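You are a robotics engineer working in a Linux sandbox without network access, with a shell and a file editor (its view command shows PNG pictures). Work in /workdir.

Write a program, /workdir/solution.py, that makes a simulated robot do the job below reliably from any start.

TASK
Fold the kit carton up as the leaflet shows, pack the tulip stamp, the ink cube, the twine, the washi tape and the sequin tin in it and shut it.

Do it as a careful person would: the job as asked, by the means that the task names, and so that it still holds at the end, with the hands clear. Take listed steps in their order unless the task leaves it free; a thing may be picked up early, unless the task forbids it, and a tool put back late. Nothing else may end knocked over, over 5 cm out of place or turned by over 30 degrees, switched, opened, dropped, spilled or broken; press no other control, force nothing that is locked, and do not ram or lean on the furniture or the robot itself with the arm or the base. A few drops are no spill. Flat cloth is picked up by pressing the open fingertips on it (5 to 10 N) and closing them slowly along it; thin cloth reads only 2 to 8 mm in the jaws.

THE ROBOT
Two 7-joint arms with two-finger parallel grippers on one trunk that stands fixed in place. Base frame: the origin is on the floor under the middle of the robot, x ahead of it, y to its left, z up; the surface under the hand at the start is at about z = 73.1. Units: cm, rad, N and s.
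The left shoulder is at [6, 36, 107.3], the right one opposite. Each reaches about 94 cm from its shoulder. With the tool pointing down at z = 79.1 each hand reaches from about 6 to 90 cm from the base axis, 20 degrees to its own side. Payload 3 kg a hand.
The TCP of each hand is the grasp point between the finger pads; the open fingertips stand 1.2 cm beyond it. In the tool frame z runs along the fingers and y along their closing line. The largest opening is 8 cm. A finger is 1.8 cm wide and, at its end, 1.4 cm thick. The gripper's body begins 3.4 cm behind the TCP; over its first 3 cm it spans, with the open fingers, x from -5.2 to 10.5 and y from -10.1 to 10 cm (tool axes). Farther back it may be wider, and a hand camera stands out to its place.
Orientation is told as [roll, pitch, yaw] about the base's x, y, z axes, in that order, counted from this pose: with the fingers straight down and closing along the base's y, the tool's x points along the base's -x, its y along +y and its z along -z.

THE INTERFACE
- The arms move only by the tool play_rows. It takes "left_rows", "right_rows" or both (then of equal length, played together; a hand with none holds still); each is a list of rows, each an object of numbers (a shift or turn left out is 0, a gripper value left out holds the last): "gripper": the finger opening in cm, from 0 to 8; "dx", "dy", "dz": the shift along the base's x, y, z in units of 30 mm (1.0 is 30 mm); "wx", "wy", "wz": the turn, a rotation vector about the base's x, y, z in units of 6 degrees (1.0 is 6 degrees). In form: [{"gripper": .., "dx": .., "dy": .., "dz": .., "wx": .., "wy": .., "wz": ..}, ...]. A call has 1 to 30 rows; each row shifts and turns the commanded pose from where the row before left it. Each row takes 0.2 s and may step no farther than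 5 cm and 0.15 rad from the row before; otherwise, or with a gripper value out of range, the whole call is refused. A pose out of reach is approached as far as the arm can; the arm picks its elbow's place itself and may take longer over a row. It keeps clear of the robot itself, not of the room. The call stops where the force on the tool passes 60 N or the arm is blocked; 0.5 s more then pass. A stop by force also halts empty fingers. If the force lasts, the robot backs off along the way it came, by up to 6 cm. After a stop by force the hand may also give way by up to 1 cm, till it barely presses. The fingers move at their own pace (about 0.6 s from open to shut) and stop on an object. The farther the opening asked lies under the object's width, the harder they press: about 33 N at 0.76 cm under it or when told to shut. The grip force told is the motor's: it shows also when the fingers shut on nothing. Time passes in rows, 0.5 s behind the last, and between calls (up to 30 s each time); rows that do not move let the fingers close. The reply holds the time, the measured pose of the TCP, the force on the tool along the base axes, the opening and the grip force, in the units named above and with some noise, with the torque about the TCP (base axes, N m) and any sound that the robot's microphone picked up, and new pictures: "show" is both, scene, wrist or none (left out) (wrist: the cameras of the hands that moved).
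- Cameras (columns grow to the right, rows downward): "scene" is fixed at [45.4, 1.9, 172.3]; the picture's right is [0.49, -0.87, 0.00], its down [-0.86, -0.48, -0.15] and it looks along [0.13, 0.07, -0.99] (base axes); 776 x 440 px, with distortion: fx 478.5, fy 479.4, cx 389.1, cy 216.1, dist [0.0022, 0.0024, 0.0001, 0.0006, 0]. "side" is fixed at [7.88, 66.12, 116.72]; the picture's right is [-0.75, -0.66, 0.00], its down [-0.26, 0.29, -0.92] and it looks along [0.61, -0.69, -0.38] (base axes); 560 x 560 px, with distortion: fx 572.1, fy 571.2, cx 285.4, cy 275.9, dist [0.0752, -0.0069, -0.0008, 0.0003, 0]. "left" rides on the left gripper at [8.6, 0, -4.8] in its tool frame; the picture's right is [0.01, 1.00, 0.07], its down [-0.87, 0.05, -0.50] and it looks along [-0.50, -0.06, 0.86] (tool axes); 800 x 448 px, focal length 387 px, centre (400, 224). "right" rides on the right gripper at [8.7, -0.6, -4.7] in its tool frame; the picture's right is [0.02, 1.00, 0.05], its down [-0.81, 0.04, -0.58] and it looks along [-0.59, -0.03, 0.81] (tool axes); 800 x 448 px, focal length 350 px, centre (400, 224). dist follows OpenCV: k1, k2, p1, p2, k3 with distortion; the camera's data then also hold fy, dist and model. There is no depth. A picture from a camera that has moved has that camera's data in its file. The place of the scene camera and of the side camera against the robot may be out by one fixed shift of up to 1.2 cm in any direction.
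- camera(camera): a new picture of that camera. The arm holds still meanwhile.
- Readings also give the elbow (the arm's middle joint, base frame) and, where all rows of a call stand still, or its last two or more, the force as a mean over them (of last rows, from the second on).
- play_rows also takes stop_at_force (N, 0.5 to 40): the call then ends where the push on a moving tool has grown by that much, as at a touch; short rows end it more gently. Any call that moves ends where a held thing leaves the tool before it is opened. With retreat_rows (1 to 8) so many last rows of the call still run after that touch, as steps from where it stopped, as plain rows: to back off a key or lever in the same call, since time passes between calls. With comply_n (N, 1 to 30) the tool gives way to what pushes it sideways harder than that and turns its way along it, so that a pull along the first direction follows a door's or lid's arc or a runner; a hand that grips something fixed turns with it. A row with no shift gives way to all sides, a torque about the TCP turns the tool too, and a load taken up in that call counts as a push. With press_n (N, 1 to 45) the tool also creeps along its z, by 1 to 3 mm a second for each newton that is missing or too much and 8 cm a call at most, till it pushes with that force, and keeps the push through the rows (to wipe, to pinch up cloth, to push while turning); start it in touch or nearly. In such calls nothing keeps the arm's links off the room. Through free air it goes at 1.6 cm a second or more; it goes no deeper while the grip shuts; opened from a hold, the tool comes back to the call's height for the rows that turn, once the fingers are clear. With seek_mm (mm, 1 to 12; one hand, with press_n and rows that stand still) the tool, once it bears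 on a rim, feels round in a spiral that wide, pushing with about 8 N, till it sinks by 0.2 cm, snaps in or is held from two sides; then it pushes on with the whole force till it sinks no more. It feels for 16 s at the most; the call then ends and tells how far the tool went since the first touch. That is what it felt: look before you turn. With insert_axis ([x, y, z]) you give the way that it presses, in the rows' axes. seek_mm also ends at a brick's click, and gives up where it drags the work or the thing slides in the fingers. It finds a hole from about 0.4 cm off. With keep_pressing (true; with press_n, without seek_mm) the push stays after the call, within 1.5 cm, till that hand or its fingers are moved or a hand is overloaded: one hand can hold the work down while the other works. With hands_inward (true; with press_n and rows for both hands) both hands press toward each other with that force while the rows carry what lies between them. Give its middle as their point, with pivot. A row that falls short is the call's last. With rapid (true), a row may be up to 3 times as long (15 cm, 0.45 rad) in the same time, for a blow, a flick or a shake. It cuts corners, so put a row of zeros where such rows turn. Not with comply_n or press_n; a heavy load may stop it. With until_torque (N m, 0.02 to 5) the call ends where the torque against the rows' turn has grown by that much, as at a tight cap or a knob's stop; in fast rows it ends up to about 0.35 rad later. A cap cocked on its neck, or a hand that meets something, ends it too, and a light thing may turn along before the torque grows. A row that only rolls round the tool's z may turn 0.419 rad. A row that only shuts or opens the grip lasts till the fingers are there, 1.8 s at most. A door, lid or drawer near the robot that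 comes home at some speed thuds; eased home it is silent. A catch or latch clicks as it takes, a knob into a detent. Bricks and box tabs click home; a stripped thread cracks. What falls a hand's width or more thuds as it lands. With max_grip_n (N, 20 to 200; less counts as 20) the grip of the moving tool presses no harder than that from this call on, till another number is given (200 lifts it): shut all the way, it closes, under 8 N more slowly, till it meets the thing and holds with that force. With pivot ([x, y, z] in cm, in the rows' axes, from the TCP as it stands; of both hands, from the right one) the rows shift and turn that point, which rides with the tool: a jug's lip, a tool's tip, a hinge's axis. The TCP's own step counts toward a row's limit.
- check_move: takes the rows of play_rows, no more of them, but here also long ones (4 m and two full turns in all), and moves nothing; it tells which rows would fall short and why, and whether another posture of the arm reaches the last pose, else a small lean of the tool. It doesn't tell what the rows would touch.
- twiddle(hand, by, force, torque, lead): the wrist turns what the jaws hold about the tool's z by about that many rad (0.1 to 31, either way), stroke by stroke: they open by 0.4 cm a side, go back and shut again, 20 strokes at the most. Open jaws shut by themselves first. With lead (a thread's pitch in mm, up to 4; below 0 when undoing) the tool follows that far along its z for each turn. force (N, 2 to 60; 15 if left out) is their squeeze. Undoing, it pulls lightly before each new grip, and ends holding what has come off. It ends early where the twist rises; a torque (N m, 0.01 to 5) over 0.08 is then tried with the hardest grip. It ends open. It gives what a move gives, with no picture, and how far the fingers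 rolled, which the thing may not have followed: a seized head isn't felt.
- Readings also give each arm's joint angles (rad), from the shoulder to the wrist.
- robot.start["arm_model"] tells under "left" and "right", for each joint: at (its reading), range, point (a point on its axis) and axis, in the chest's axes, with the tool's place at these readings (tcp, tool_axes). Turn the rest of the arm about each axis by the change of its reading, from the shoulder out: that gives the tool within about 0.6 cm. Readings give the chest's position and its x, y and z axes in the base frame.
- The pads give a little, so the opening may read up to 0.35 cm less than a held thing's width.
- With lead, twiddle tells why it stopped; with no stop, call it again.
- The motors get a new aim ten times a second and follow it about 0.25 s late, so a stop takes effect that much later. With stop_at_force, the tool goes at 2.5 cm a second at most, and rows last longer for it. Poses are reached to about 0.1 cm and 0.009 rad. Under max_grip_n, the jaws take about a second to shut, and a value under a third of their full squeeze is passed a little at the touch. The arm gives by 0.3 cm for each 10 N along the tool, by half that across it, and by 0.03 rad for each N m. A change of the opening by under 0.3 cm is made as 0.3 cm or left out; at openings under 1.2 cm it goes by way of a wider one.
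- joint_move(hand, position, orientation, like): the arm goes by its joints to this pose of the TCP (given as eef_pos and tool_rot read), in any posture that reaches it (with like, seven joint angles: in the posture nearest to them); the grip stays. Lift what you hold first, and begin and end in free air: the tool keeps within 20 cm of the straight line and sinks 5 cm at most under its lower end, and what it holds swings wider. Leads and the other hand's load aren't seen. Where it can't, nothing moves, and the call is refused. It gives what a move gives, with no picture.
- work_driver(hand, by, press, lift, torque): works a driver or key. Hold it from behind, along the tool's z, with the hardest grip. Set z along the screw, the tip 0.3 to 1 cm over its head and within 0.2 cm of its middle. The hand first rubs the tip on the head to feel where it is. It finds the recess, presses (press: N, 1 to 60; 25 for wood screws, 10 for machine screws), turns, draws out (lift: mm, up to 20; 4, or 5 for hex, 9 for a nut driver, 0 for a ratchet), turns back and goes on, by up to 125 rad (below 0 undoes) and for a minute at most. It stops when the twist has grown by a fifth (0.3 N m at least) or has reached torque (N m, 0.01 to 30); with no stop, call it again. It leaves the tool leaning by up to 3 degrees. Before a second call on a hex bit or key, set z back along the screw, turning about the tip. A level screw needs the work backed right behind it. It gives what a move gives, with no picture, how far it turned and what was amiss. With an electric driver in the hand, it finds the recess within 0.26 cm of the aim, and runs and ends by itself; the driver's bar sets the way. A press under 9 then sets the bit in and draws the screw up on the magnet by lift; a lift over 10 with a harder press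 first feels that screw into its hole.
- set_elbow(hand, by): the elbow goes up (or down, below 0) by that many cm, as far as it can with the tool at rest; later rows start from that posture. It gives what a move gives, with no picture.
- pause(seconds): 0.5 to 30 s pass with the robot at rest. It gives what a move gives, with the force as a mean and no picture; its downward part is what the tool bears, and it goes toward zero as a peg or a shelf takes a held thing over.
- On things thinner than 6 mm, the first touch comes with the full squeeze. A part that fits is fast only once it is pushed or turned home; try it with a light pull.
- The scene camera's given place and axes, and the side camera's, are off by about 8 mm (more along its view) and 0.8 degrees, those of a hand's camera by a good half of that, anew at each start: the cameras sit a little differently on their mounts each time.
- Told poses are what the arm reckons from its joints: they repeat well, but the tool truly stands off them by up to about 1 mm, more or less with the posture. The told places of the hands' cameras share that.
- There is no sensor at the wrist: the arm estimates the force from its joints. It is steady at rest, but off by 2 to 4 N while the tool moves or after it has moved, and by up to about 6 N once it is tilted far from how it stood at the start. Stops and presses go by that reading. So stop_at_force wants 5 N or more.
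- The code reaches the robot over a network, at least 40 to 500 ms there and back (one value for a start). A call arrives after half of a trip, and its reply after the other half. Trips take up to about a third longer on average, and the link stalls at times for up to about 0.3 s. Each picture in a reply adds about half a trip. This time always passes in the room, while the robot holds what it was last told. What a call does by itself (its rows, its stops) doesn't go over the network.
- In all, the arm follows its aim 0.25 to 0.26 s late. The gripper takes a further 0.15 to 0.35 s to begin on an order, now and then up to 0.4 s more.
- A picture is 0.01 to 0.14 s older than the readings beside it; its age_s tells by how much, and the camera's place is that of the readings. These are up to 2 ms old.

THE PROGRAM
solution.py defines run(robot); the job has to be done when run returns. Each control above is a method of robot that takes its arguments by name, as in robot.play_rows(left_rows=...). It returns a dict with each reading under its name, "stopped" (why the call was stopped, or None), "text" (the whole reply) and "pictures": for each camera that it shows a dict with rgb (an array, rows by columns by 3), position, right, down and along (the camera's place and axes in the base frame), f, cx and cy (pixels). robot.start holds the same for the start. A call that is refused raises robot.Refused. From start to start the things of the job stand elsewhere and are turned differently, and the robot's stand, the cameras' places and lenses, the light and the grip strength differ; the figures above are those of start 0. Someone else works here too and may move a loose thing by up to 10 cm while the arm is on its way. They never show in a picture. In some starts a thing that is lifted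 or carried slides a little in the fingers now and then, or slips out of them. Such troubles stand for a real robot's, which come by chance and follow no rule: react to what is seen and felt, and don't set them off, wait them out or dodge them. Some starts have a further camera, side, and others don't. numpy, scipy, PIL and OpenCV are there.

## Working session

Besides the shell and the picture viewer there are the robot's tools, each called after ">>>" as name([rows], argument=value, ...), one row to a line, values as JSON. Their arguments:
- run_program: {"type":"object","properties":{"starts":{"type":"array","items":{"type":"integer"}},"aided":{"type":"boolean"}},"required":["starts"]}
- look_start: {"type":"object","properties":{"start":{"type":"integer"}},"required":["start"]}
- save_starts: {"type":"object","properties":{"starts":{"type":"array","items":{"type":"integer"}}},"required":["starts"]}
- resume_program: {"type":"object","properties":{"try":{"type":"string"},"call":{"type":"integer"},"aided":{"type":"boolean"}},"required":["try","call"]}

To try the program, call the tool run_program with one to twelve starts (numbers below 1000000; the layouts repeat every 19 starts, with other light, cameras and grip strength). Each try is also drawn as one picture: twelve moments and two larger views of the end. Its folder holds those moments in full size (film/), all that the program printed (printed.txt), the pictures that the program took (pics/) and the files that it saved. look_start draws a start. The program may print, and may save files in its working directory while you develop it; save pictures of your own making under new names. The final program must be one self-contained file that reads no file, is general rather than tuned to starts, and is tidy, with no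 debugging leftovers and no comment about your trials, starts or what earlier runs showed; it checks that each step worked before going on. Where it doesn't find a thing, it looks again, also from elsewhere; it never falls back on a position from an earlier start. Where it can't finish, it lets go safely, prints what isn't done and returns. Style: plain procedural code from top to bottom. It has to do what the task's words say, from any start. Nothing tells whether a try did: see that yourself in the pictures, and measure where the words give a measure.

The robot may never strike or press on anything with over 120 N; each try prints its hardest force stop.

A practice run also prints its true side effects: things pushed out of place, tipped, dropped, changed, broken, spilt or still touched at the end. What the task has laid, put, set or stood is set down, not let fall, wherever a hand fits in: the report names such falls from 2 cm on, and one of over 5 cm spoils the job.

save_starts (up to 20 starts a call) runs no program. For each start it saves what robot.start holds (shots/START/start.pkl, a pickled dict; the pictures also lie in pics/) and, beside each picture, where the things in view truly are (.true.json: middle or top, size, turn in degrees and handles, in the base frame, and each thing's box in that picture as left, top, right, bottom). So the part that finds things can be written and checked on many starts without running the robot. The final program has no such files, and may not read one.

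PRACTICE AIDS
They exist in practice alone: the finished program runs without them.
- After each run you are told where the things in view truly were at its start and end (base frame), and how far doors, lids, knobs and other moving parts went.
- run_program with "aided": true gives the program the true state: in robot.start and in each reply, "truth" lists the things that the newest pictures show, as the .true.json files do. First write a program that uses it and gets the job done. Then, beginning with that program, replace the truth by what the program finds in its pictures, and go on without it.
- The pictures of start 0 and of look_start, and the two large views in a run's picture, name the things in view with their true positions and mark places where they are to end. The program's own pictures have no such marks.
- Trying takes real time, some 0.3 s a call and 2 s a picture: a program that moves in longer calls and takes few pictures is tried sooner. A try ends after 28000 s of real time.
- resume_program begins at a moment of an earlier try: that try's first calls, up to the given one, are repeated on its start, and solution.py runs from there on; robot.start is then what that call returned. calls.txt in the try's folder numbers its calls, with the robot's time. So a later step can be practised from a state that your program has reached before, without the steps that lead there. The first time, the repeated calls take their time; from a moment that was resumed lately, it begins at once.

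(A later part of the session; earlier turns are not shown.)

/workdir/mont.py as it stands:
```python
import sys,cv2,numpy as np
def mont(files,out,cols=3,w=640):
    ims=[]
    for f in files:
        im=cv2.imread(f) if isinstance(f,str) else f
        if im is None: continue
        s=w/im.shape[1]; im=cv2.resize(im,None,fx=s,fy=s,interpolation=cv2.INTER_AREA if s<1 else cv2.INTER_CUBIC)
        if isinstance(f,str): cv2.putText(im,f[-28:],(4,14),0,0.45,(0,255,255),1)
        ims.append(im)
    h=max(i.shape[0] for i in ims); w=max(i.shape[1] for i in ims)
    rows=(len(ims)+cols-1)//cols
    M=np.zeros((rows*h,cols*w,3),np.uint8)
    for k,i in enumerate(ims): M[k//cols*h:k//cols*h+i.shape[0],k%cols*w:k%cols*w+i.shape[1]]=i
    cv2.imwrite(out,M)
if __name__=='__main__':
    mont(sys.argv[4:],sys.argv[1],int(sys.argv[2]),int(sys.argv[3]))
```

>>> run_program(starts=[340,341,342,343,344,345,346,347,348,349])

```text
start 340: the program ran to its end; ended at 1851 s after 669 calls; force stops 0; side effects: none; picture: runs/092_start340/film.png
truly, at the start (base frame, cm): kit carton middle [59.1, -3.4, 73.7], turned 37.0 degrees; tulip stamp middle [83.1, 6.8, 74.6], turned 166.0 degrees; kit carton inside top [59.0, -3.3, 73.9], turned 37.0 degrees; ink cube middle [80.4, -4.9, 74.6], turned 170.0 degrees; twine middle [74.9, 26.5, 74.6], turned -70.0 degrees; washi tape middle [81.8, -14.4, 74.4], turned -175.0 degrees; sequin tin middle [77.0, 19.8, 74.5], turned -107.0 degrees; kit carton left front ear middle [57.3, -18.8, 73.7], turned to -0.0 degrees (shut 90.0, open 0.0); kit carton left side middle [50.5, -9.8, 73.7], turned to 0.0 degrees (shut 90.0, open 0.0); kit carton front wall middle [65.8, -12.4, 73.7], turned to -0.0 degrees (shut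 90.0, open 0.0); kit carton wall top middle [67.6, -14.7, 73.7], turned to -0.0 degrees (shut 90.0, open 0.0); kit carton inner wall middle [69.3, -17.0, 73.7], turned to -0.0 degrees (shut 90.0, open 0.0); kit carton right lid wing middle [53.4, 20.2, 73.7], turned to 0.0 degrees (shut 90.0, open 0.0); kit carton left back ear middle [43.8, -0.9, 73.7], turned to 0.0 degrees (shut 90.0, open 0.0); model tulip middle [62.3, -43.4, 77.1], turned -102.0 degrees; kit carton right back ear middle [60.9, 12.0, 73.7], turned to 0.0 degrees (shut 90.0, open 0.0)
truly, at the end (base frame, cm): kit carton middle [55.1, -7.2, 73.7], turned 0.0 degrees; tulip stamp middle [50.7, -7.1, 74.9], turned -180.0 degrees; kit carton inside top [55.1, -7.1, 73.9], turned 0.0 degrees; ink cube middle [55.5, -6.9, 74.9], turned 180.0 degrees; twine middle [60.0, -7.0, 74.9], turned -55.0 degrees; washi tape middle [55.1, -11.6, 74.7], turned -105.0 degrees; sequin tin middle [55.1, -1.9, 74.8], turned 179.0 degrees; model desk top middle [46.6, -61.8, 74.1], turned -79.0 degrees; model drawer unit middle [57.8, -50.2, 76.5], turned -63.0 degrees; model tulip middle [62.3, -43.4, 77.1], turned -102.0 degrees; model book chest middle [53.2, -70.8, 75.2], turned -132.0 degrees; model window wall middle [73.0, -40.3, 79.7], turned -12.0 degrees; model clock wall middle [75.2, -46.0, 79.7], turned -12.0 degrees; wall rack middle [70.2, -42.1, 74.9], turned -102.0 degrees
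truly, parts that move: kit carton left front ear turns from 90 (shut) to 0 (open) degrees: -0 at the start, -58.9 to 151.4 on the way, 89.6 at the end; kit carton left side turns from 90 (shut) to 0 (open) degrees: 0 at the start, 0 to 154.8 on the way, 89.9 at the end; kit carton front wall turns from 90 (shut) to 0 (open) degrees: -0 at the start, -0 to 90.7 on the way, 89.4 at the end; kit carton wall top turns from 90 (shut) to 0 (open) degrees: -0 at the start, -0 to 96.9 on the way, 91.9 at the end; kit carton inner wall turns from 90 (shut) to 0 (open) degrees: -0 at the start, -0 to 100.1 on the way, 87.3 at the end; kit carton right lid wing turns from 90 (shut) to 0 (open) degrees: 0 at the start, 0 to 161.2 on the way, 96.1 at the end; kit carton left back ear turns from 90 (shut) to 0 (open) degrees: 0 at the start, -58.8 to 151.2 on the way, 89.5 at the end; kit carton right back ear turns from 90 (shut) to 0 (open) degrees: 0 at the start, -27.9 to 153.9 on the way, 89.4 at the end
The carton is folded, packed and shut.

start 341: the program ran to its end; ended at 1961 s after 711 calls; force stops 0; side effects: none; picture: runs/092_start341/film.png
truly, at the start (base frame, cm): kit carton middle [48.1, 4.8, 72.8], turned -5.0 degrees; tulip stamp middle [65.4, 16.1, 73.7], turned 58.0 degrees; kit carton inside top [48.1, 5.0, 73.0], turned -5.0 degrees; ink cube middle [67.5, 8.2, 73.6], turned -33.0 degrees; twine middle [70.2, -3.6, 73.7], turned -40.0 degrees; washi tape middle [63.4, -19.6, 73.6], turned -125.0 degrees; sequin tin middle [73.9, 14.5, 73.6], turned 107.0 degrees; model window wall middle [51.3, -33.3, 79.0], turned 48.0 degrees; kit carton right lid wing middle [59.8, 26.1, 72.8], turned to 0.0 degrees (shut 90.0,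 open 0.0); model clock wall middle [57.6, -34.4, 79.0], turned 48.0 degrees; kit carton lid middle [50.1, 26.7, 72.8], turned to 0.1 degrees (shut 90.0, open 0.0); kit carton right back ear middle [59.8, 15.0, 72.8], turned to -0.0 degrees (shut 90.0, open 0.0); kit carton lid flap middle [51.0, 36.9, 72.8], turned to -0.0 degrees (shut 90.0, open 0.0); kit carton back wall middle [49.1, 16.0, 72.8], turned to -0.1 degrees (shut 90.0, open 0.0); kit carton inner wall middle [46.6, -12.1, 72.8], turned to 0.0 degrees (shut 90.0, open 0.0); kit carton left lid wing middle [40.5, 27.9, 72.8], turned to 0.0 degrees (shut 90.0, open 0.0)
truly, at the end (base frame, cm): kit carton middle [52.2, -1.6, 72.8], turned 0.0 degrees; tulip stamp middle [47.8, -1.4, 74.0], turned -1.0 degrees; kit carton inside top [52.2, -1.4, 73.0], turned 0.0 degrees; ink cube middle [52.6, -1.4, 73.9], turned -2.0 degrees; twine middle [56.7, -1.3, 74.0], turned -40.0 degrees; washi tape middle [52.4, -6.3, 73.9], turned -65.0 degrees; sequin tin middle [52.3, 3.4, 73.9], turned 33.0 degrees; model tulip middle [48.4, -44.5, 76.3], turned -42.0 degrees; model drawer unit middle [51.5, -52.5, 75.6], turned -67.0 degrees; model desk top middle [37.5, -53.5, 73.2], turned -121.0 degrees; model window wall middle [51.3, -33.3, 79.0], turned 48.0 degrees; model clock wall middle [57.6, -34.4, 79.0], turned 48.0 degrees; model book chest middle [38.5, -70.1, 74.3], turned -82.0 degrees; model drawer unit middle [59.4, -45.3, 75.6], turned -85.0 degrees; wall rack middle [51.5, -36.7, 74.0], turned -42.0 degrees; model floor middle [56.3, -70.9, 73.5], turned -80.0 degrees
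truly, parts that move: kit carton right lid wing turns from 90 (shut) to 0 (open) degrees: 0 at the start, 0 to 163.4 on the way, 96.9 at the end; kit carton lid turns from 90 (shut) to 0 (open) degrees: 0.1 at the start, -2.3 to 92.1 on the way, 92.1 at the end; kit carton right back ear turns from 90 (shut) to 0 (open) degrees: -0 at the start, -37.9 to 151.7 on the way, 89.4 at the end; kit carton lid flap turns from 90 (shut) to 0 (open) degrees: -0 at the start, -0 to 100.7 on the way, 87.5 at the end; kit carton back wall turns from 90 (shut) to 0 (open) degrees: -0.1 at the start, -0.8 to 90.5 on the way, 87.5 at the end; kit carton inner wall turns from 90 (shut) to 0 (open) degrees: 0 at the start, 0 to 121.3 on the way, 91.6 at the end; kit carton left lid wing turns from 90 (shut) to 0 (open) degrees: 0 at the start, 0 to 162.9 on the way, 96.6 at the end; kit carton wall top turns from 90 (shut) to 0 (open) degrees: 0 at the start, 0 to 89 on the way, 87.6 at the end
The carton is folded, packed and shut.

start 342: the program ran to its end; ended at 1709 s after 650 calls; force stops 0; side effects: none; picture: runs/092_start342/film.png
truly, at the start (base frame, cm): kit carton middle [57.8, 1.0, 73.3], turned -15.0 degrees; tulip stamp middle [80.3, -19.2, 74.1], turned 31.0 degrees; kit carton inside top [57.8, 1.2, 73.4], turned -15.0 degrees; ink cube middle [83.8, 30.2, 74.0], turned -174.0 degrees; twine middle [68.0, 35.3, 74.4], turned -81.0 degrees; washi tape middle [76.5, 0.9, 74.1], turned 75.0 degrees; sequin tin middle [74.4, 20.3, 74.3], turned -117.0 degrees; kit carton left lid wing middle [54.0, 25.0, 73.3], turned to 0.0 degrees (shut 90.0, open 0.0); kit carton inner wall middle [53.5, -15.4, 73.3], turned to 0.0 degrees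 (shut 90.0, open 0.0); kit carton wall top middle [54.2, -12.6, 73.3], turned to 0.0 degrees (shut 90.0, open 0.0); kit carton left back ear middle [50.3, 14.6, 73.3], turned to 0.0 degrees (shut 90.0, open 0.0); kit carton front wall middle [54.9, -9.8, 73.3], turned to -0.0 degrees (shut 90.0, open 0.0); kit carton left front ear middle [44.6, -7.1, 73.3], turned to -0.0 degrees (shut 90.0, open 0.0); kit carton lid middle [63.3, 22.3, 73.3], turned to 0.0 degrees (shut 90.0, open 0.0); kit carton right front ear middle [65.3, -12.5, 73.3], turned to 0.0 degrees (shut 90.0, open 0.0); kit carton back wall middle [60.6, 11.9, 73.3], turned to -0.0 degrees (shut 90.0, open 0.0)
truly, at the end (base frame, cm): kit carton middle [52.9, -4.8, 73.3], turned 0.0 degrees; tulip stamp middle [48.6, -4.9, 74.4], turned -1.0 degrees; kit carton inside top [52.9, -4.6, 73.4], turned 0.0 degrees; ink cube middle [53.5, -5.0, 74.3], turned -91.0 degrees; twine middle [57.5, -4.8, 74.5], turned -81.0 degrees; washi tape middle [53.0, -9.8, 74.4], turned 8.0 degrees; sequin tin middle [53.0, 0.0, 74.3], turned 138.0 degrees; model desk top middle [51.7, -52.8, 73.6], turned -105.0 degrees; model drawer unit middle [60.8, -46.5, 76.0], turned -67.0 degrees; model book chest middle [53.0, -67.8, 74.7], turned -92.0 degrees; model tulip middle [61.7, -37.6, 76.7], turned -94.0 degrees
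truly, parts that move: kit carton left lid wing turns from 90 (shut) to 0 (open) degrees: 0 at the start, 0 to 163.4 on the way, 97 at the end; kit carton inner wall turns from 90 (shut) to 0 (open) degrees: 0 at the start, 0 to 99.9 on the way, 87.2 at the end; kit carton wall top turns from 90 (shut) to 0 (open) degrees: 0 at the start, 0 to 98.2 on the way, 92 at the end; kit carton left back ear turns from 90 (shut) to 0 (open) degrees: 0 at the start, -59.5 to 152.7 on the way, 89.5 at the end; kit carton front wall turns from 90 (shut) to 0 (open) degrees: -0 at the start, -0 to 90.6 on the way, 89.4 at the end; kit carton left front ear turns from 90 (shut) to 0 (open) degrees: -0 at the start, -59.6 to 154.4 on the way, 89.6 at the end; kit carton lid turns from 90 (shut) to 0 (open) degrees: 0 at the start, -2.6 to 92.3 on the way, 92.3 at the end; kit carton right front ear turns from 90 (shut) to 0 (open) degrees: 0 at the start, -59.3 to 152 on the way, 89.6 at the end
The carton is folded, packed and shut.

start 343: the program ran to its end; ended at 2406 s after 792 calls; force stops 1, the hardest at 60 N; side effects: none; picture: runs/092_start343/film.png
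truly, at the start (base frame, cm): kit carton middle [62.2, -19.7, 72.1], turned 13.0 degrees; tulip stamp middle [77.9, 14.4, 73.0], turned 2.0 degrees; kit carton inside top [62.1, -19.6, 72.3], turned 13.0 degrees; ink cube middle [81.3, 9.1, 73.0], turned -80.0 degrees; twine middle [84.5, -4.1, 73.0], turned 84.0 degrees; washi tape middle [70.6, 22.1, 73.0], turned -152.0 degrees; sequin tin middle [81.3, -21.0, 72.9], turned 105.0 degrees; kit carton lid flap middle [55.2, 11.7, 72.1], turned to 0.0 degrees (shut 90.0, open 0.0); kit carton left side middle [51.7, -22.1, 72.1], turned to -0.0 degrees (shut 90.0, open 0.0); kit carton left front ear middle [54.2, -33.0, 72.1], turned to -0.0 degrees (shut 90.0, open 0.0); kit carton front wall middle [64.6, -30.7, 72.1], turned to -0.0 degrees (shut 90.0, open 0.0); kit carton wall top middle [65.2, -33.5, 72.1], turned to -0.0 degrees (shut 90.0, open 0.0); kit carton right lid wing middle [66.8, 4.1, 72.1], turned to 0.0 degrees (shut 90.0, open 0.0); kit carton lid middle [57.4, 1.7, 72.1], turned to 0.0 degrees (shut 90.0, open 0.0); kit carton left back ear middle [49.3, -11.1, 72.1], turned to 0.0 degrees (shut 90.0, open 0.0); kit carton inner wall middle [65.8, -36.3, 72.1], turned to -0.0 degrees (shut 90.0, open 0.0)
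truly, at the end (base frame, cm): kit carton middle [57.5, -8.4, 72.1], turned 0.0 degrees; tulip stamp middle [53.1, -8.3, 74.1], turned 84.0 degrees; kit carton inside top [57.5, -8.3, 72.3], turned 0.0 degrees; ink cube middle [58.0, -8.5, 73.3], turned -91.0 degrees; twine middle [62.1, -8.7, 73.3], turned -124.0 degrees; washi tape middle [57.6, -13.4, 73.3], turned 148.0 degrees; sequin tin middle [57.4, -3.3, 73.2], turned -180.0 degrees; model desk top middle [56.9, -60.1, 72.5], turned -89.0 degrees; model tulip middle [65.8, -52.2, 75.6], turned -64.0 degrees; model drawer unit middle [67.2, -59.4, 75.2], turned -92.0 degrees; model book chest middle [55.0, -76.5, 73.5], turned -95.0 degrees; model window wall middle [72.6, -43.1, 78.2], turned 26.0 degrees
truly, parts that move: kit carton lid flap turns from 90 (shut) to 0 (open) degrees: 0 at the start, 0 to 99.6 on the way, 86.8 at the end; kit carton left side turns from 90 (shut) to 0 (open) degrees: -0 at the start, -0 to 155 on the way, 89.3 at the end; kit carton left front ear turns from 90 (shut) to 0 (open) degrees: -0 at the start, -59.7 to 151.5 on the way, 89.6 at the end; kit carton front wall turns from 90 (shut) to 0 (open) degrees: -0 at the start, -0 to 91.2 on the way, 89.4 at the end; kit carton wall top turns from 90 (shut) to 0 (open) degrees: -0 at the start, -0 to 90.6 on the way, 87.5 at the end; kit carton right lid wing turns from 90 (shut) to 0 (open) degrees: 0 at the start, 0 to 163.4 on the way, 96.7 at the end; kit carton lid turns from 90 (shut) to 0 (open) degrees: 0 at the start, -2.1 to 93 on the way, 93 at the end; kit carton left back ear turns from 90 (shut) to 0 (open) degrees: 0 at the start, -59.7 to 150.4 on the way, 89.4 at the end
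fold_wings: stopped in row 9 (left hand): the force on the tool passed its limit at 60 N (the readings are from after the stop); the commanded pose is now the measured one
The carton is folded, packed and shut.

start 344: the program ran to its end; ended at 2131 s after 747 calls; force stops 0; side effects: none; picture: runs/092_start344/film.png
truly, at the start (base frame, cm): kit carton middle [51.3, -2.3, 73.1], turned -19.0 degrees; tulip stamp middle [73.4, 17.2, 74.1], turned -160.0 degrees; kit carton inside top [51.4, -2.1, 73.3], turned -19.0 degrees; ink cube middle [67.4, -32.6, 73.9], turned 95.0 degrees; twine middle [71.8, 8.3, 73.9], turned -176.0 degrees; washi tape middle [74.2, -10.6, 73.8], turned 41.0 degrees; sequin tin middle [83.4, 19.0, 73.8], turned -121.0 degrees; kit carton right lid wing middle [67.9, 15.5, 73.1], turned to -0.0 degrees (shut 90.0, open 0.0); model window wall middle [64.6, -45.5, 79.1], turned 9.0 degrees; kit carton lid middle [58.6, 18.4, 73.1], turned to 0.0 degrees (shut 90.0, open 0.0); kit carton lid flap middle [62.0, 28.1, 73.1], turned to 0.0 degrees (shut 90.0, open 0.0); kit carton right front ear middle [57.7, -16.4, 73.1], turned to -0.0 degrees (shut 90.0, open 0.0); kit carton left lid wing middle [49.6, 21.9, 73.1], turned to 0.0 degrees (shut 90.0, open 0.0); kit carton right back ear middle [65.1, 4.7, 73.1], turned to 0.0 degrees (shut 90.0, open 0.0); kit carton back wall middle [55.1, 8.3, 73.1], turned to -0.0 degrees (shut 90.0, open 0.0); model clock wall middle [68.6, -50.2, 79.1], turned 9.0 degrees
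truly, at the end (base frame, cm): kit carton middle [52.0, -8.3, 73.1], turned 0.0 degrees; tulip stamp middle [47.7, -8.1, 74.3], turned -179.0 degrees; kit carton inside top [52.0, -8.1, 73.3], turned 0.0 degrees; ink cube middle [52.4, -8.3, 74.2], turned 180.0 degrees; twine middle [56.6, -8.4, 74.2], turned -162.0 degrees; washi tape middle [52.1, -13.0, 74.1], turned 132.0 degrees; sequin tin middle [52.0, -3.6, 74.1], turned -167.0 degrees; model tulip middle [55.5, -52.2, 76.5], turned -81.0 degrees; model desk top middle [42.4, -67.1, 73.5], turned -81.0 degrees; model drawer unit middle [57.0, -63.3, 76.2], turned -49.0 degrees; model window wall middle [64.6, -45.5, 79.1], turned 9.0 degrees; model clock wall middle [68.6, -50.2, 79.1], turned 9.0 degrees; wall rack middle [62.6, -48.2, 74.2], turned -81.0 degrees; model book chest middle [47.0, -79.3, 74.6], turned -94.0 degrees; dispenser rod middle [71.0, 55.4, 75.1], turned -35.0 degrees; model drawer unit middle [69.5, -61.2, 76.2], turned -80.0 degrees
truly, parts that move: kit carton right lid wing turns from 90 (shut) to 0 (open) degrees: -0 at the start, -0 to 161 on the way, 95.8 at the end; kit carton lid turns from 90 (shut) to 0 (open) degrees: 0 at the start, -2.2 to 92.2 on the way, 92.2 at the end; kit carton lid flap turns from 90 (shut) to 0 (open) degrees: 0 at the start, 0 to 103.5 on the way, 87.4 at the end; kit carton right front ear turns from 90 (shut) to 0 (open) degrees: -0 at the start, -53.2 to 153.6 on the way, 89.6 at the end; kit carton left lid wing turns from 90 (shut) to 0 (open) degrees: 0 at the start, 0 to 163.4 on the way, 97.2 at the end; kit carton right back ear turns from 90 (shut) to 0 (open) degrees: 0 at the start, -53.2 to 151.4 on the way, 89.5 at the end; kit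 carton back wall turns from 90 (shut) to 0 (open) degrees: -0 at the start, -1.9 to 90.5 on the way, 87.5 at the end; kit carton inner wall turns from 90 (shut) to 0 (open) degrees: 0 at the start, 0 to 98.6 on the way, 87.8 at the end
lay_out: stopped in row 7 (left hand): the held thing left the tool; the commanded pose is now the measured one
pack: the ink cube was not gripped
pack: stopped in row 10 (right hand): the held thing left the tool; the commanded pose is now the measured one
The carton is folded, packed and shut.

start 345: the program ran to its end; ended at 1939 s after 683 calls; force stops 0; side effects: none; picture: runs/092_start345/film.png
truly, at the start (base frame, cm): kit carton middle [52.2, 5.3, 72.6], turned 34.0 degrees; tulip stamp middle [75.9, -4.9, 73.4], turned -139.0 degrees; kit carton inside top [52.1, 5.5, 72.7], turned 34.0 degrees; ink cube middle [72.2, -26.0, 73.4], turned -66.0 degrees; twine middle [65.0, -19.2, 73.4], turned -146.0 degrees; washi tape middle [75.8, 11.5, 73.4], turned 99.0 degrees; sequin tin middle [77.9, 19.6, 73.3], turned 152.0 degrees; kit carton right lid wing middle [48.0, 29.2, 72.6], turned to 0.0 degrees (shut 90.0, open 0.0); kit carton right back ear middle [55.0, 20.6, 72.6], turned to -0.0 degrees (shut 90.0, open 0.0); kit carton lid middle [40.1, 23.6, 72.6], turned to 0.1 degrees (shut 90.0, open 0.0); kit carton left front ear middle [49.5, -10.0, 72.6], turned to -0.0 degrees (shut 90.0, open 0.0); kit carton back wall middle [46.0, 14.7, 72.6], turned to -0.1 degrees (shut 90.0, open 0.0); model tulip middle [52.9, -45.7, 75.9], turned -100.0 degrees; model window wall middle [63.6, -42.4, 78.6], turned -10.0 degrees; kit carton lid flap middle [34.5, 32.1, 72.6], turned to -0.0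 degrees (shut 90.0, open 0.0); kit carton right side middle [61.2, 11.3, 72.6], turned to -0.0 degrees (shut 90.0, open 0.0)
truly, at the end (base frame, cm): kit carton middle [53.2, -8.3, 72.6], turned 0.0 degrees; tulip stamp middle [48.8, -8.3, 73.7], turned 0.0 degrees; kit carton inside top [53.2, -8.1, 72.7], turned 0.0 degrees; ink cube middle [53.4, -8.4, 73.7], turned -90.0 degrees; twine middle [57.9, -8.2, 73.7], turned -170.0 degrees; washi tape middle [53.2, -13.2, 73.7], turned 46.0 degrees; sequin tin middle [53.2, -3.5, 73.6], turned 78.0 degrees; model tulip middle [52.9, -45.7, 75.9], turned -100.0 degrees; model desk top middle [50.6, -61.2, 72.9], turned -34.0 degrees; model drawer unit middle [59.6, -58.9, 75.6], turned -96.0 degrees; model window wall middle [63.6, -42.4, 78.6], turned -10.0 degrees; model clock wall middle [66.0, -48.1, 78.6], turned -10.0 degrees; wall rack middle [60.9, -44.3, 73.7], turned -100.0 degrees; model book chest middle [51.9, -80.4, 74.1], turned -58.0 degrees
truly, parts that move: kit carton right lid wing turns from 90 (shut) to 0 (open) degrees: 0 at the start, 0 to 161.4 on the way, 95.5 at the end; kit carton right back ear turns from 90 (shut) to 0 (open) degrees: -0 at the start, -60.6 to 151.4 on the way, 89.4 at the end; kit carton lid turns from 90 (shut) to 0 (open) degrees: 0.1 at the start, -2.8 to 91.9 on the way, 91.9 at the end; kit carton left front ear turns from 90 (shut) to 0 (open) degrees: -0 at the start, -60.9 to 151.2 on the way, 89.6 at the end; kit carton back wall turns from 90 (shut) to 0 (open) degrees: -0.1 at the start, -1.4 to 90.5 on the way, 87.4 at the end; kit carton lid flap turns from 90 (shut) to 0 (open) degrees: -0 at the start, -0 to 103.7 on the way, 87.7 at the end; kit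 carton right side turns from 90 (shut) to 0 (open) degrees: -0 at the start, -0 to 155.3 on the way, 89.8 at the end; kit carton inner wall turns from 90 (shut) to 0 (open) degrees: 0 at the start, 0 to 109.5 on the way, 89.9 at the end
lay_out: stopped in row 12 (right hand): the held thing left the tool; the commanded pose is now the measured one
lay_out: stopped in row 6 (left hand): the held thing left the tool; the commanded pose is now the measured one
The carton is folded, packed and shut.

start 346: the program ran to its end; ended at 1720 s after 647 calls; force stops 0; side effects: none; picture: runs/092_start346/film.png
truly, at the start (base frame, cm): kit carton middle [53.5, -10.4, 72.2], turned -5.0 degrees; tulip stamp middle [76.8, -11.5, 73.0], turned 150.0 degrees; kit carton inside top [53.5, -10.3, 72.3], turned -5.0 degrees; ink cube middle [73.0, -0.6, 73.0], turned 44.0 degrees; twine middle [77.5, 3.8, 73.1], turned -100.0 degrees; washi tape middle [75.9, 19.1, 73.0], turned -51.0 degrees; sequin tin middle [71.8, -19.1, 72.9], turned -71.0 degrees; model window wall middle [56.4, -45.0, 78.4], turned 44.0 degrees; kit carton right lid wing middle [65.1, 10.9, 72.2], turned to 0.0 degrees (shut 90.0, open 0.0); kit carton inner wall middle [51.9, -27.3, 72.2], turned to -0.0 degrees (shut 90.0, open 0.0); kit carton lid middle [55.5, 11.4, 72.2], turned to 0.0 degrees (shut 90.0, open 0.0); kit carton wall top middle [52.2, -24.5, 72.2], turned to -0.0 degrees (shut 90.0, open 0.0); kit carton lid flap middle [56.4, 21.6, 72.2], turned to 0.0 degrees (shut 90.0, open 0.0); kit carton front wall middle [52.4, -21.6, 72.2], turned to -0.0 degrees (shut 90.0, open 0.0); kit carton left front ear middle [41.8, -20.7, 72.2], turned to -0.0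 degrees (shut 90.0, open 0.0); model clock wall middle [62.6, -46.5, 78.4], turned 44.0 degrees
truly, at the end (base frame, cm): kit carton middle [52.3, -8.0, 72.2], turned 0.0 degrees; tulip stamp middle [47.8, -8.0, 73.3], turned 180.0 degrees; kit carton inside top [52.3, -7.9, 72.3], turned 0.0 degrees; ink cube middle [52.4, -8.0, 73.3], turned 90.0 degrees; twine middle [56.6, -8.0, 73.4], turned -71.0 degrees; washi tape middle [52.1, -12.9, 73.3], turned -127.0 degrees; sequin tin middle [52.2, -2.6, 73.2], turned -11.0 degrees; model tulip middle [52.8, -56.1, 75.7], turned -46.0 degrees; model window wall middle [56.4, -45.0, 78.4], turned 44.0 degrees; model clock wall middle [62.6, -46.5, 78.4], turned 44.0 degrees; wall rack middle [56.4, -48.5, 73.4], turned -46.0 degrees; model desk top middle [50.9, -67.7, 72.5], turned -47.0 degrees; model drawer unit middle [65.2, -56.2, 75.1], turned -33.0 degrees; model book chest middle [47.0, -79.3, 73.6], turned -99.0 degrees
truly, parts that move: kit carton right lid wing turns from 90 (shut) to 0 (open) degrees: 0 at the start, 0 to 159.2 on the way, 94.4 at the end; kit carton inner wall turns from 90 (shut) to 0 (open) degrees: -0 at the start, -0 to 122.3 on the way, 91.3 at the end; kit carton lid turns from 90 (shut) to 0 (open) degrees: 0 at the start, -3.1 to 92.4 on the way, 92.4 at the end; kit carton wall top turns from 90 (shut) to 0 (open) degrees: -0 at the start, -0 to 91.8 on the way, 87.9 at the end; kit carton lid flap turns from 90 (shut) to 0 (open) degrees: 0 at the start, 0 to 100.1 on the way, 87.2 at the end; kit carton front wall turns from 90 (shut) to 0 (open) degrees: -0 at the start, -0.1 to 91.4 on the way, 89.4 at the end; kit carton left front ear turns from 90 (shut) to 0 (open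) degrees: -0 at the start, -50.1 to 154.1 on the way, 89.6 at the end; kit carton right front ear turns from 90 (shut) to 0 (open) degrees: -0 at the start, -59.7 to 150.3 on the way, 89.6 at the end
The carton is folded, packed and shut.

start 347: the program ran to its end; ended at 1719 s after 669 calls; force stops 0; side effects: none; picture: runs/092_start347/film.png
truly, at the start (base frame, cm): kit carton middle [53.2, 5.5, 72.4], turned -42.0 degrees; tulip stamp middle [75.3, 21.4, 73.6], turned -104.0 degrees; kit carton inside top [53.3, 5.6, 72.6], turned -42.0 degrees; ink cube middle [71.6, -13.4, 73.3], turned 124.0 degrees; twine middle [69.3, -24.9, 73.3], turned -5.0 degrees; washi tape middle [73.8, -4.4, 73.3], turned -161.0 degrees; sequin tin middle [77.0, 7.1, 73.2], turned 88.0 degrees; kit carton left back ear middle [52.7, 20.9, 72.4], turned to 0.0 degrees (shut 90.0, open 0.0); kit carton left side middle [45.2, 12.7, 72.4], turned to -0.0 degrees (shut 90.0, open 0.0); kit carton left lid wing middle [60.9, 28.5, 72.4], turned to 0.0 degrees (shut 90.0, open 0.0); kit carton back wall middle [60.7, 13.8, 72.4], turned to -0.0 degrees (shut 90.0, open 0.0); kit carton lid middle [67.9, 21.8, 72.4], turned to 0.0 degrees (shut 90.0, open 0.0); kit carton left front ear middle [37.7, 4.3, 72.4], turned to -0.0 degrees (shut 90.0, open 0.0); model window wall middle [54.9, -43.2, 78.7], turned -9.0 degrees; kit carton right back ear middle [68.6, 6.6, 72.4], turned to 0.0 degrees (shut 90.0, open 0.0); kit carton lid flap middle [74.7, 29.3, 72.4], turned to 0.0 degrees (shut 90.0, open 0.0)
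truly, at the end (base frame, cm): kit carton middle [52.1, -8.3, 72.4], turned 0.0 degrees; tulip stamp middle [48.0, -8.0, 73.6], turned -180.0 degrees; kit carton inside top [52.1, -8.2, 72.6], turned 0.0 degrees; ink cube middle [52.7, -8.0, 73.6], turned 89.0 degrees; twine middle [56.9, -7.9, 73.6], turned -6.0 degrees; washi tape middle [52.2, -12.8, 73.6], turned -86.0 degrees; sequin tin middle [52.4, -3.0, 73.5], turned 28.0 degrees; model tulip middle [43.8, -47.0, 76.0], turned -99.0 degrees; model window wall middle [54.9, -43.2, 78.7], turned -9.0 degrees; model clock wall middle [57.5, -49.2, 78.7], turned -9.0 degrees; model drawer unit middle [48.8, -56.4, 75.1], turned -83.0 degrees; model desk top middle [37.7, -56.7, 72.8], turned -119.0 degrees; wall rack middle [52.1, -45.3, 73.6], turned -99.0 degrees; model drawer unit middle [57.4, -56.4, 75.1], turned -81.0 degrees; model book chest middle [34.1, -75.0, 73.9], turned -80.0 degrees; model floor middle [51.6, -73.7, 73.2], turned -87.0 degrees
truly, parts that move: kit carton left back ear turns from 90 (shut) to 0 (open) degrees: 0 at the start, -47.8 to 152.4 on the way, 89.4 at the end; kit carton left side turns from 90 (shut) to 0 (open) degrees: -0 at the start, -0 to 151.6 on the way, 89.2 at the end; kit carton left lid wing turns from 90 (shut) to 0 (open) degrees: 0 at the start, 0 to 163.7 on the way, 97.1 at the end; kit carton back wall turns from 90 (shut) to 0 (open) degrees: -0 at the start, -0.8 to 90.5 on the way, 87.5 at the end; kit carton lid turns from 90 (shut) to 0 (open) degrees: 0 at the start, -3 to 92.2 on the way, 92.2 at the end; kit carton left front ear turns from 90 (shut) to 0 (open) degrees: -0 at the start, -47.8 to 152.4 on the way, 89.6 at the end; kit carton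 right back ear turns from 90 (shut) to 0 (open) degrees: 0 at the start, -52.3 to 150 on the way, 89.4 at the end; kit carton lid flap turns from 90 (shut) to 0 (open) degrees: 0 at the start, 0 to 102.5 on the way, 87.5 at the end
The carton is folded, packed and shut.

start 348: the program ran to its end; ended at 1935 s after 695 calls; force stops 0; side effects: none; picture: runs/092_start348/film.png
truly, at the start (base frame, cm): kit carton middle [47.5, -15.3, 73.5], turned 38.0 degrees; tulip stamp middle [65.5, 16.3, 74.3], turned -113.0 degrees; kit carton inside top [47.4, -15.2, 73.6], turned 38.0 degrees; ink cube middle [63.5, 4.2, 74.3], turned 173.0 degrees; twine middle [70.9, -6.5, 74.3], turned -26.0 degrees; washi tape middle [70.4, -19.1, 74.2], turned -13.0 degrees; sequin tin middle [74.4, 27.9, 74.2], turned -40.0 degrees; model window wall middle [50.3, -41.0, 79.6], turned 12.0 degrees; model clock wall middle [54.7, -45.5, 79.6], turned 12.0 degrees; kit carton inner wall middle [58.0, -28.7, 73.5], turned to -0.0 degrees (shut 90.0, open 0.0); kit carton wall top middle [56.2, -26.5, 73.5], turned to -0.0 degrees (shut 90.0, open 0.0); kit carton front wall middle [54.4, -24.2, 73.5], turned to -0.0 degrees (shut 90.0, open 0.0); kit carton right front ear middle [62.9, -17.7, 73.5], turned to -0.0 degrees (shut 90.0, open 0.0); kit carton right lid wing middle [41.5, 8.2, 73.5], turned to 0.0 degrees (shut 90.0, open 0.0); kit carton left front ear middle [46.0, -30.8, 73.5], turned to -0.0 degrees (shut 90.0, open 0.0); kit carton right back ear middle [49.1, 0.0, 73.5], turned to 0.0 degrees (shut 90.0, open 0.0)
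truly, at the end (base frame, cm): kit carton middle [52.4, -8.4, 73.5], turned 0.0 degrees; tulip stamp middle [48.0, -8.3, 74.6], turned 180.0 degrees; kit carton inside top [52.4, -8.3, 73.6], turned 0.0 degrees; ink cube middle [52.7, -8.1, 74.6], turned -180.0 degrees; twine middle [57.4, -8.3, 74.6], turned -27.0 degrees; washi tape middle [52.4, -13.0, 74.5], turned 75.0 degrees; sequin tin middle [52.3, -3.4, 74.5], turned -129.0 degrees; model tulip middle [41.4, -48.4, 76.9], turned -78.0 degrees; model window wall middle [50.3, -41.0, 79.6], turned 12.0 degrees; model clock wall middle [54.7, -45.5, 79.6], turned 12.0 degrees; model drawer unit middle [50.8, -54.2, 76.1], turned -104.0 degrees; wall rack middle [48.4, -43.9, 74.6], turned -78.0 degrees; model desk top middle [34.7, -61.8, 73.8], turned -146.0 degrees; model drawer unit middle [60.5, -56.2, 76.1], turned -133.0 degrees; model floor middle [47.7, -73.1, 74.2], turned -107.0 degrees; model book chest middle [33.4, -75.8, 75.0], turned -108.0 degrees
truly, parts that move: kit carton inner wall turns from 90 (shut) to 0 (open) degrees: -0 at the start, -0 to 109.4 on the way, 89.2 at the end; kit carton wall top turns from 90 (shut) to 0 (open) degrees: -0 at the start, -0 to 98.2 on the way, 90 at the end; kit carton front wall turns from 90 (shut) to 0 (open) degrees: -0 at the start, -0 to 90.7 on the way, 89.4 at the end; kit carton right front ear turns from 90 (shut) to 0 (open) degrees: -0 at the start, -56 to 153.5 on the way, 89.6 at the end; kit carton right lid wing turns from 90 (shut) to 0 (open) degrees: 0 at the start, 0 to 160.9 on the way, 95.7 at the end; kit carton left front ear turns from 90 (shut) to 0 (open) degrees: -0 at the start, -55.8 to 153 on the way, 89.6 at the end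; kit carton right back ear turns from 90 (shut) to 0 (open) degrees: 0 at the start, -55.9 to 151.1 on the way, 89.5 at the end; kit carton right side turns from 90 (shut) to 0 (open) degrees: -0 at the start, -0 to 154 on the way, 89.9 at the end
The carton is folded, packed and shut.

start 349: the program ran to its end; ended at 1764 s after 689 calls; force stops 0; side effects: none; picture: runs/092_start349/film.png
truly, at the start (base frame, cm): kit carton middle [50.5, -9.0, 73.9], turned 36.0 degrees; tulip stamp middle [75.2, -22.4, 74.7], turned 22.0 degrees; kit carton inside top [50.4, -8.9, 74.0], turned 36.0 degrees; ink cube middle [71.9, -10.4, 74.7], turned -88.0 degrees; twine middle [75.8, 14.9, 74.7], turned -43.0 degrees; washi tape middle [67.8, 15.1, 74.7], turned 109.0 degrees; sequin tin middle [71.1, -4.8, 74.6], turned -96.0 degrees; kit carton wall top middle [58.8, -20.5, 73.9], turned to -0.0 degrees (shut 90.0, open 0.0); kit carton inner wall middle [60.4, -22.8, 73.9], turned to -0.0 degrees (shut 90.0, open 0.0); kit carton left front ear middle [48.4, -24.4, 73.9], turned to -0.0 degrees (shut 90.0, open 0.0); kit carton front wall middle [57.1, -18.1, 73.9], turned to -0.0 degrees (shut 90.0, open 0.0); model window wall middle [67.4, -42.8, 80.0], turned -2.0 degrees; kit carton left side middle [41.8, -15.3, 73.9], turned to 0.0 degrees (shut 90.0, open 0.0); kit carton right front ear middle [65.8, -11.9, 73.9], turned to -0.0 degrees (shut 90.0, open 0.0); model tulip middle [57.0, -47.7, 77.3], turned -92.0 degrees; kit carton right lid wing middle [45.5, 14.7, 73.9], turned to 0.0 degrees (shut 90.0, open 0.0)
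truly, at the end (base frame, cm): kit carton middle [52.5, -8.3, 73.9], turned 0.0 degrees; tulip stamp middle [47.9, -8.4, 75.0], turned 0.0 degrees; kit carton inside top [52.5, -8.1, 74.0], turned 0.0 degrees; ink cube middle [52.5, -8.3, 75.0], turned -88.0 degrees; twine middle [56.9, -8.2, 75.0], turned -27.0 degrees; washi tape middle [52.4, -13.2, 75.0], turned 5.0 degrees; sequin tin middle [52.2, -3.2, 74.9], turned -155.0 degrees; model tulip middle [57.0, -47.7, 77.3], turned -92.0 degrees; model desk top middle [47.1, -64.7, 74.2], turned -67.0 degrees; model drawer unit middle [61.8, -55.2, 76.6], turned -30.0 degrees; model window wall middle [67.4, -42.8, 80.0], turned -2.0 degrees; model book chest middle [52.0, -74.1, 75.2], turned -121.0 degrees; model clock wall middle [70.6, -48.2, 80.0], turned -2.0 degrees; wall rack middle [64.9, -45.1, 75.0], turned -92.0 degrees; model drawer unit middle [72.4, -55.6, 76.6], turned -49.0 degrees
truly, parts that move: kit carton wall top turns from 90 (shut) to 0 (open) degrees: -0 at the start, -0 to 97.4 on the way, 91.2 at the end; kit carton inner wall turns from 90 (shut) to 0 (open) degrees: -0 at the start, -0 to 96.1 on the way, 88 at the end; kit carton left front ear turns from 90 (shut) to 0 (open) degrees: -0 at the start, -60 to 152.2 on the way, 89.6 at the end; kit carton front wall turns from 90 (shut) to 0 (open) degrees: -0 at the start, -0.1 to 90.6 on the way, 89.4 at the end; kit carton left side turns from 90 (shut) to 0 (open) degrees: 0 at the start, 0 to 155.1 on the way, 89.9 at the end; kit carton right front ear turns from 90 (shut) to 0 (open) degrees: -0 at the start, -60.2 to 152.3 on the way, 89.6 at the end; kit carton right lid wing turns from 90 (shut) to 0 (open) degrees: 0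 at the start, 0 to 162.1 on the way, 96.4 at the end; kit carton left lid wing turns from 90 (shut) to 0 (open) degrees: 0 at the start, 0 to 164.3 on the way, 97.7 at the end
The carton is folded, packed and shut.
```

```bash
cd /workdir && python3 mont.py /tmp/m.png 4 400 $(for s in 340 341 342 343 344 345 346 347 348 349; do ls runs/092_start$s/pics/*_right.png | tail -1; done); ls runs/092_start343/pics/*.png | xargs -n1 basename | tail -62 | tr '\n' ' '
```

```text
597_right.png 599_scene.png 601_right.png 602_scene.png 618_right.png 619_scene.png 625_left.png 626_scene.png 628_left.png 631_right.png 634_scene.png 636_left.png 639_right.png 641_scene.png 643_left.png 646_right.png 648_scene.png 650_left.png 667_left.png 668_scene.png 670_left.png 673_right.png 675_scene.png 677_left.png 680_right.png 682_scene.png 684_left.png 687_right.png 689_scene.png 691_left.png 710_left.png 711_scene.png 713_right.png 729_left.png 730_scene.png 732_left.png 749_left.png 750_scene.png 752_right.png 768_left.png 769_scene.png 771_right.png 773_left.png 774_scene.png 775_left.png 776_scene.png 778_right.png 779_scene.png 782_right.png 783_scene.png 810_left.png 811_scene.png 812_left.png 813_scene.png 815_right.png 816_scene.png 823_left.png 824_scene.png 825_left.png 826_scene.png 828_right.png 829_scene.png 
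```

View /tmp/m.png

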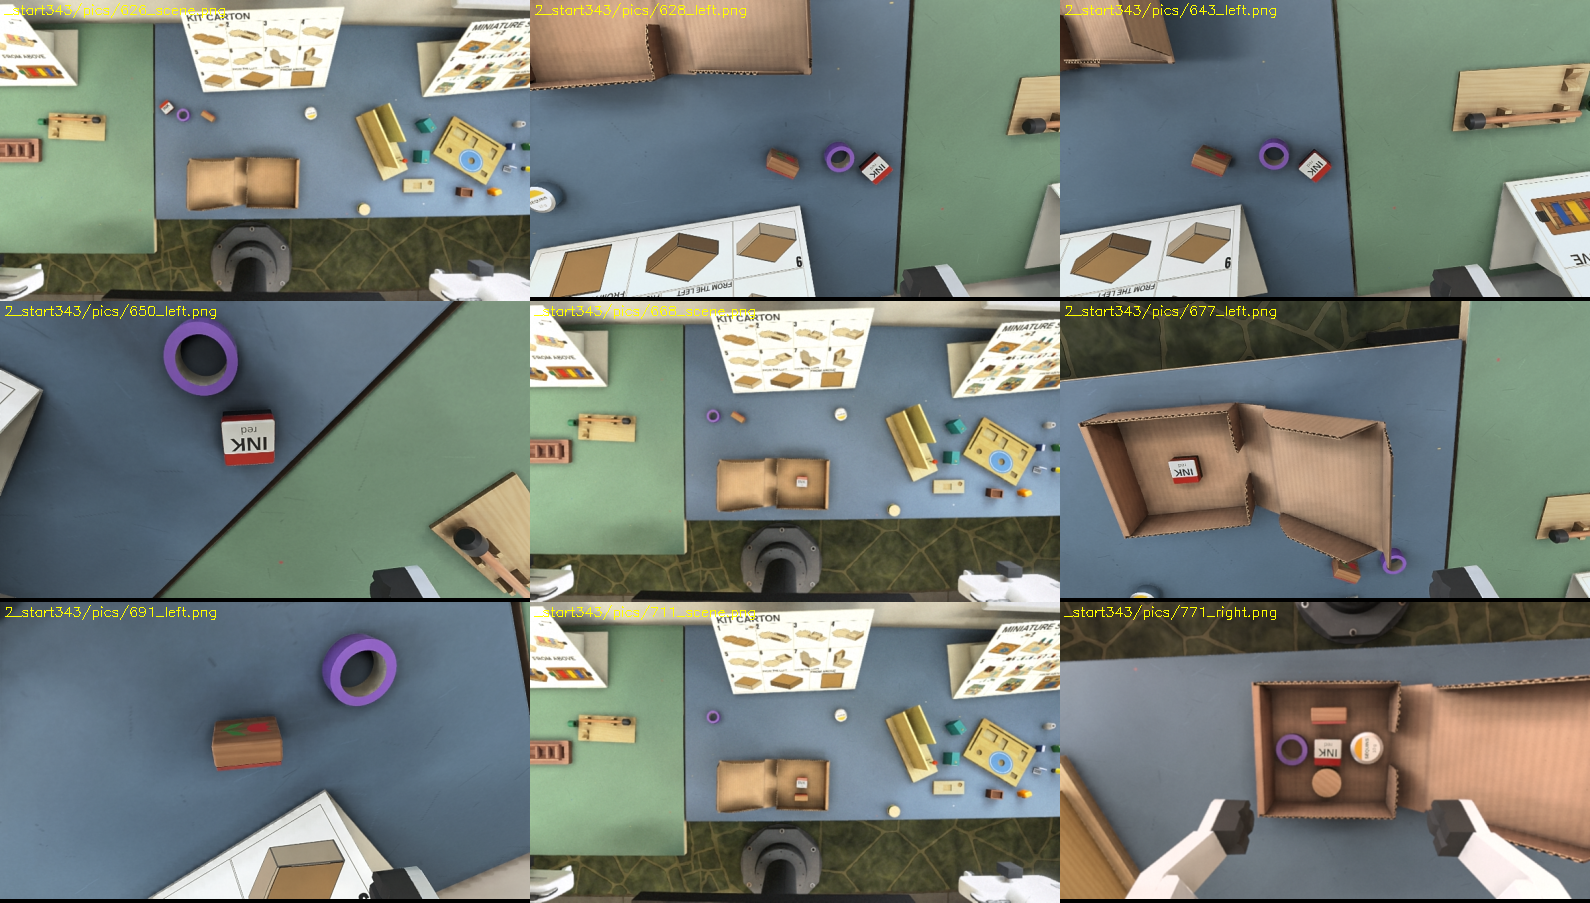

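```bash
cd /workdir && P=runs/092_start343/pics && python3 mont.py /tmp/m.png 3 530 $P/626_scene.png $P/628_left.png $P/643_left.png $P/650_left.png $P/668_scene.png $P/677_left.png $P/691_left.png $P/711_scene.png $P/771_right.png
```

```text
(no output)
```

View /tmp/m.png

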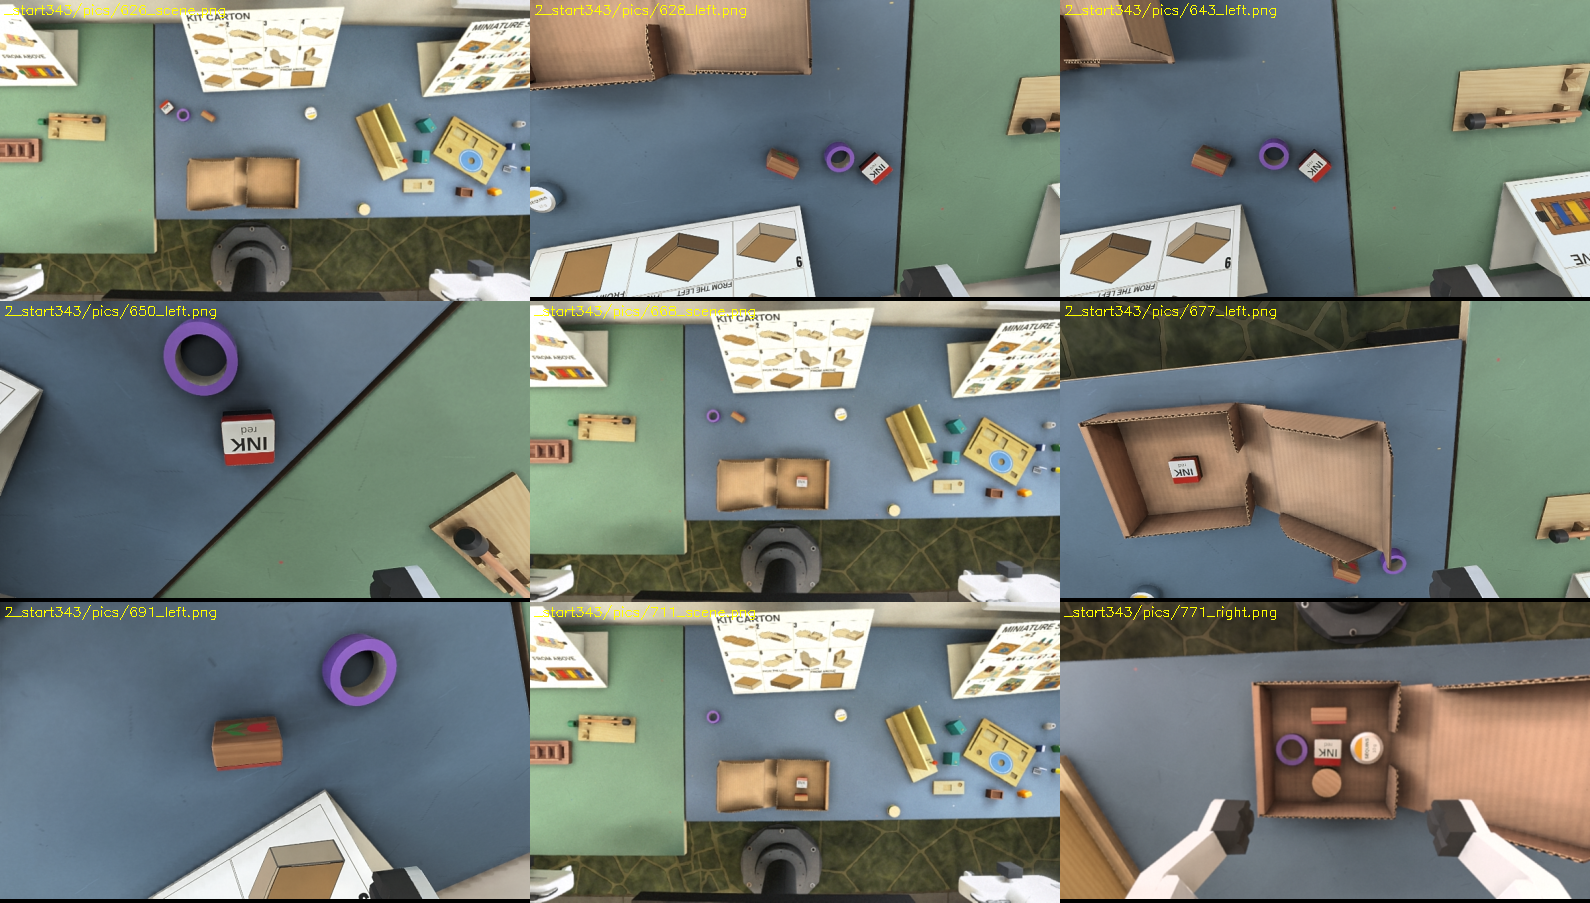

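```bash
cd /workdir && python3 - <<'E'
import glob,cv2,numpy as np,os
fs=sorted(glob.glob('runs/092_start343/pics/*_scene.png'))
print(len(fs))
ims=[]
for f in fs[:72]:
    im=cv2.imread(f)[120:260,215:415].copy()
    cv2.putText(im,os.path.basename(f)[:3],(2,12),0,.45,(0,0,255),1);ims.append(im)
while len(ims)%8: ims.append(ims[0]*0)
cv2.imwrite('/tmp/m.png',np.vstack([np.hstack(ims[i:i+8]) for i in range(0,len(ims),8)]))
E
```

```text
94
```

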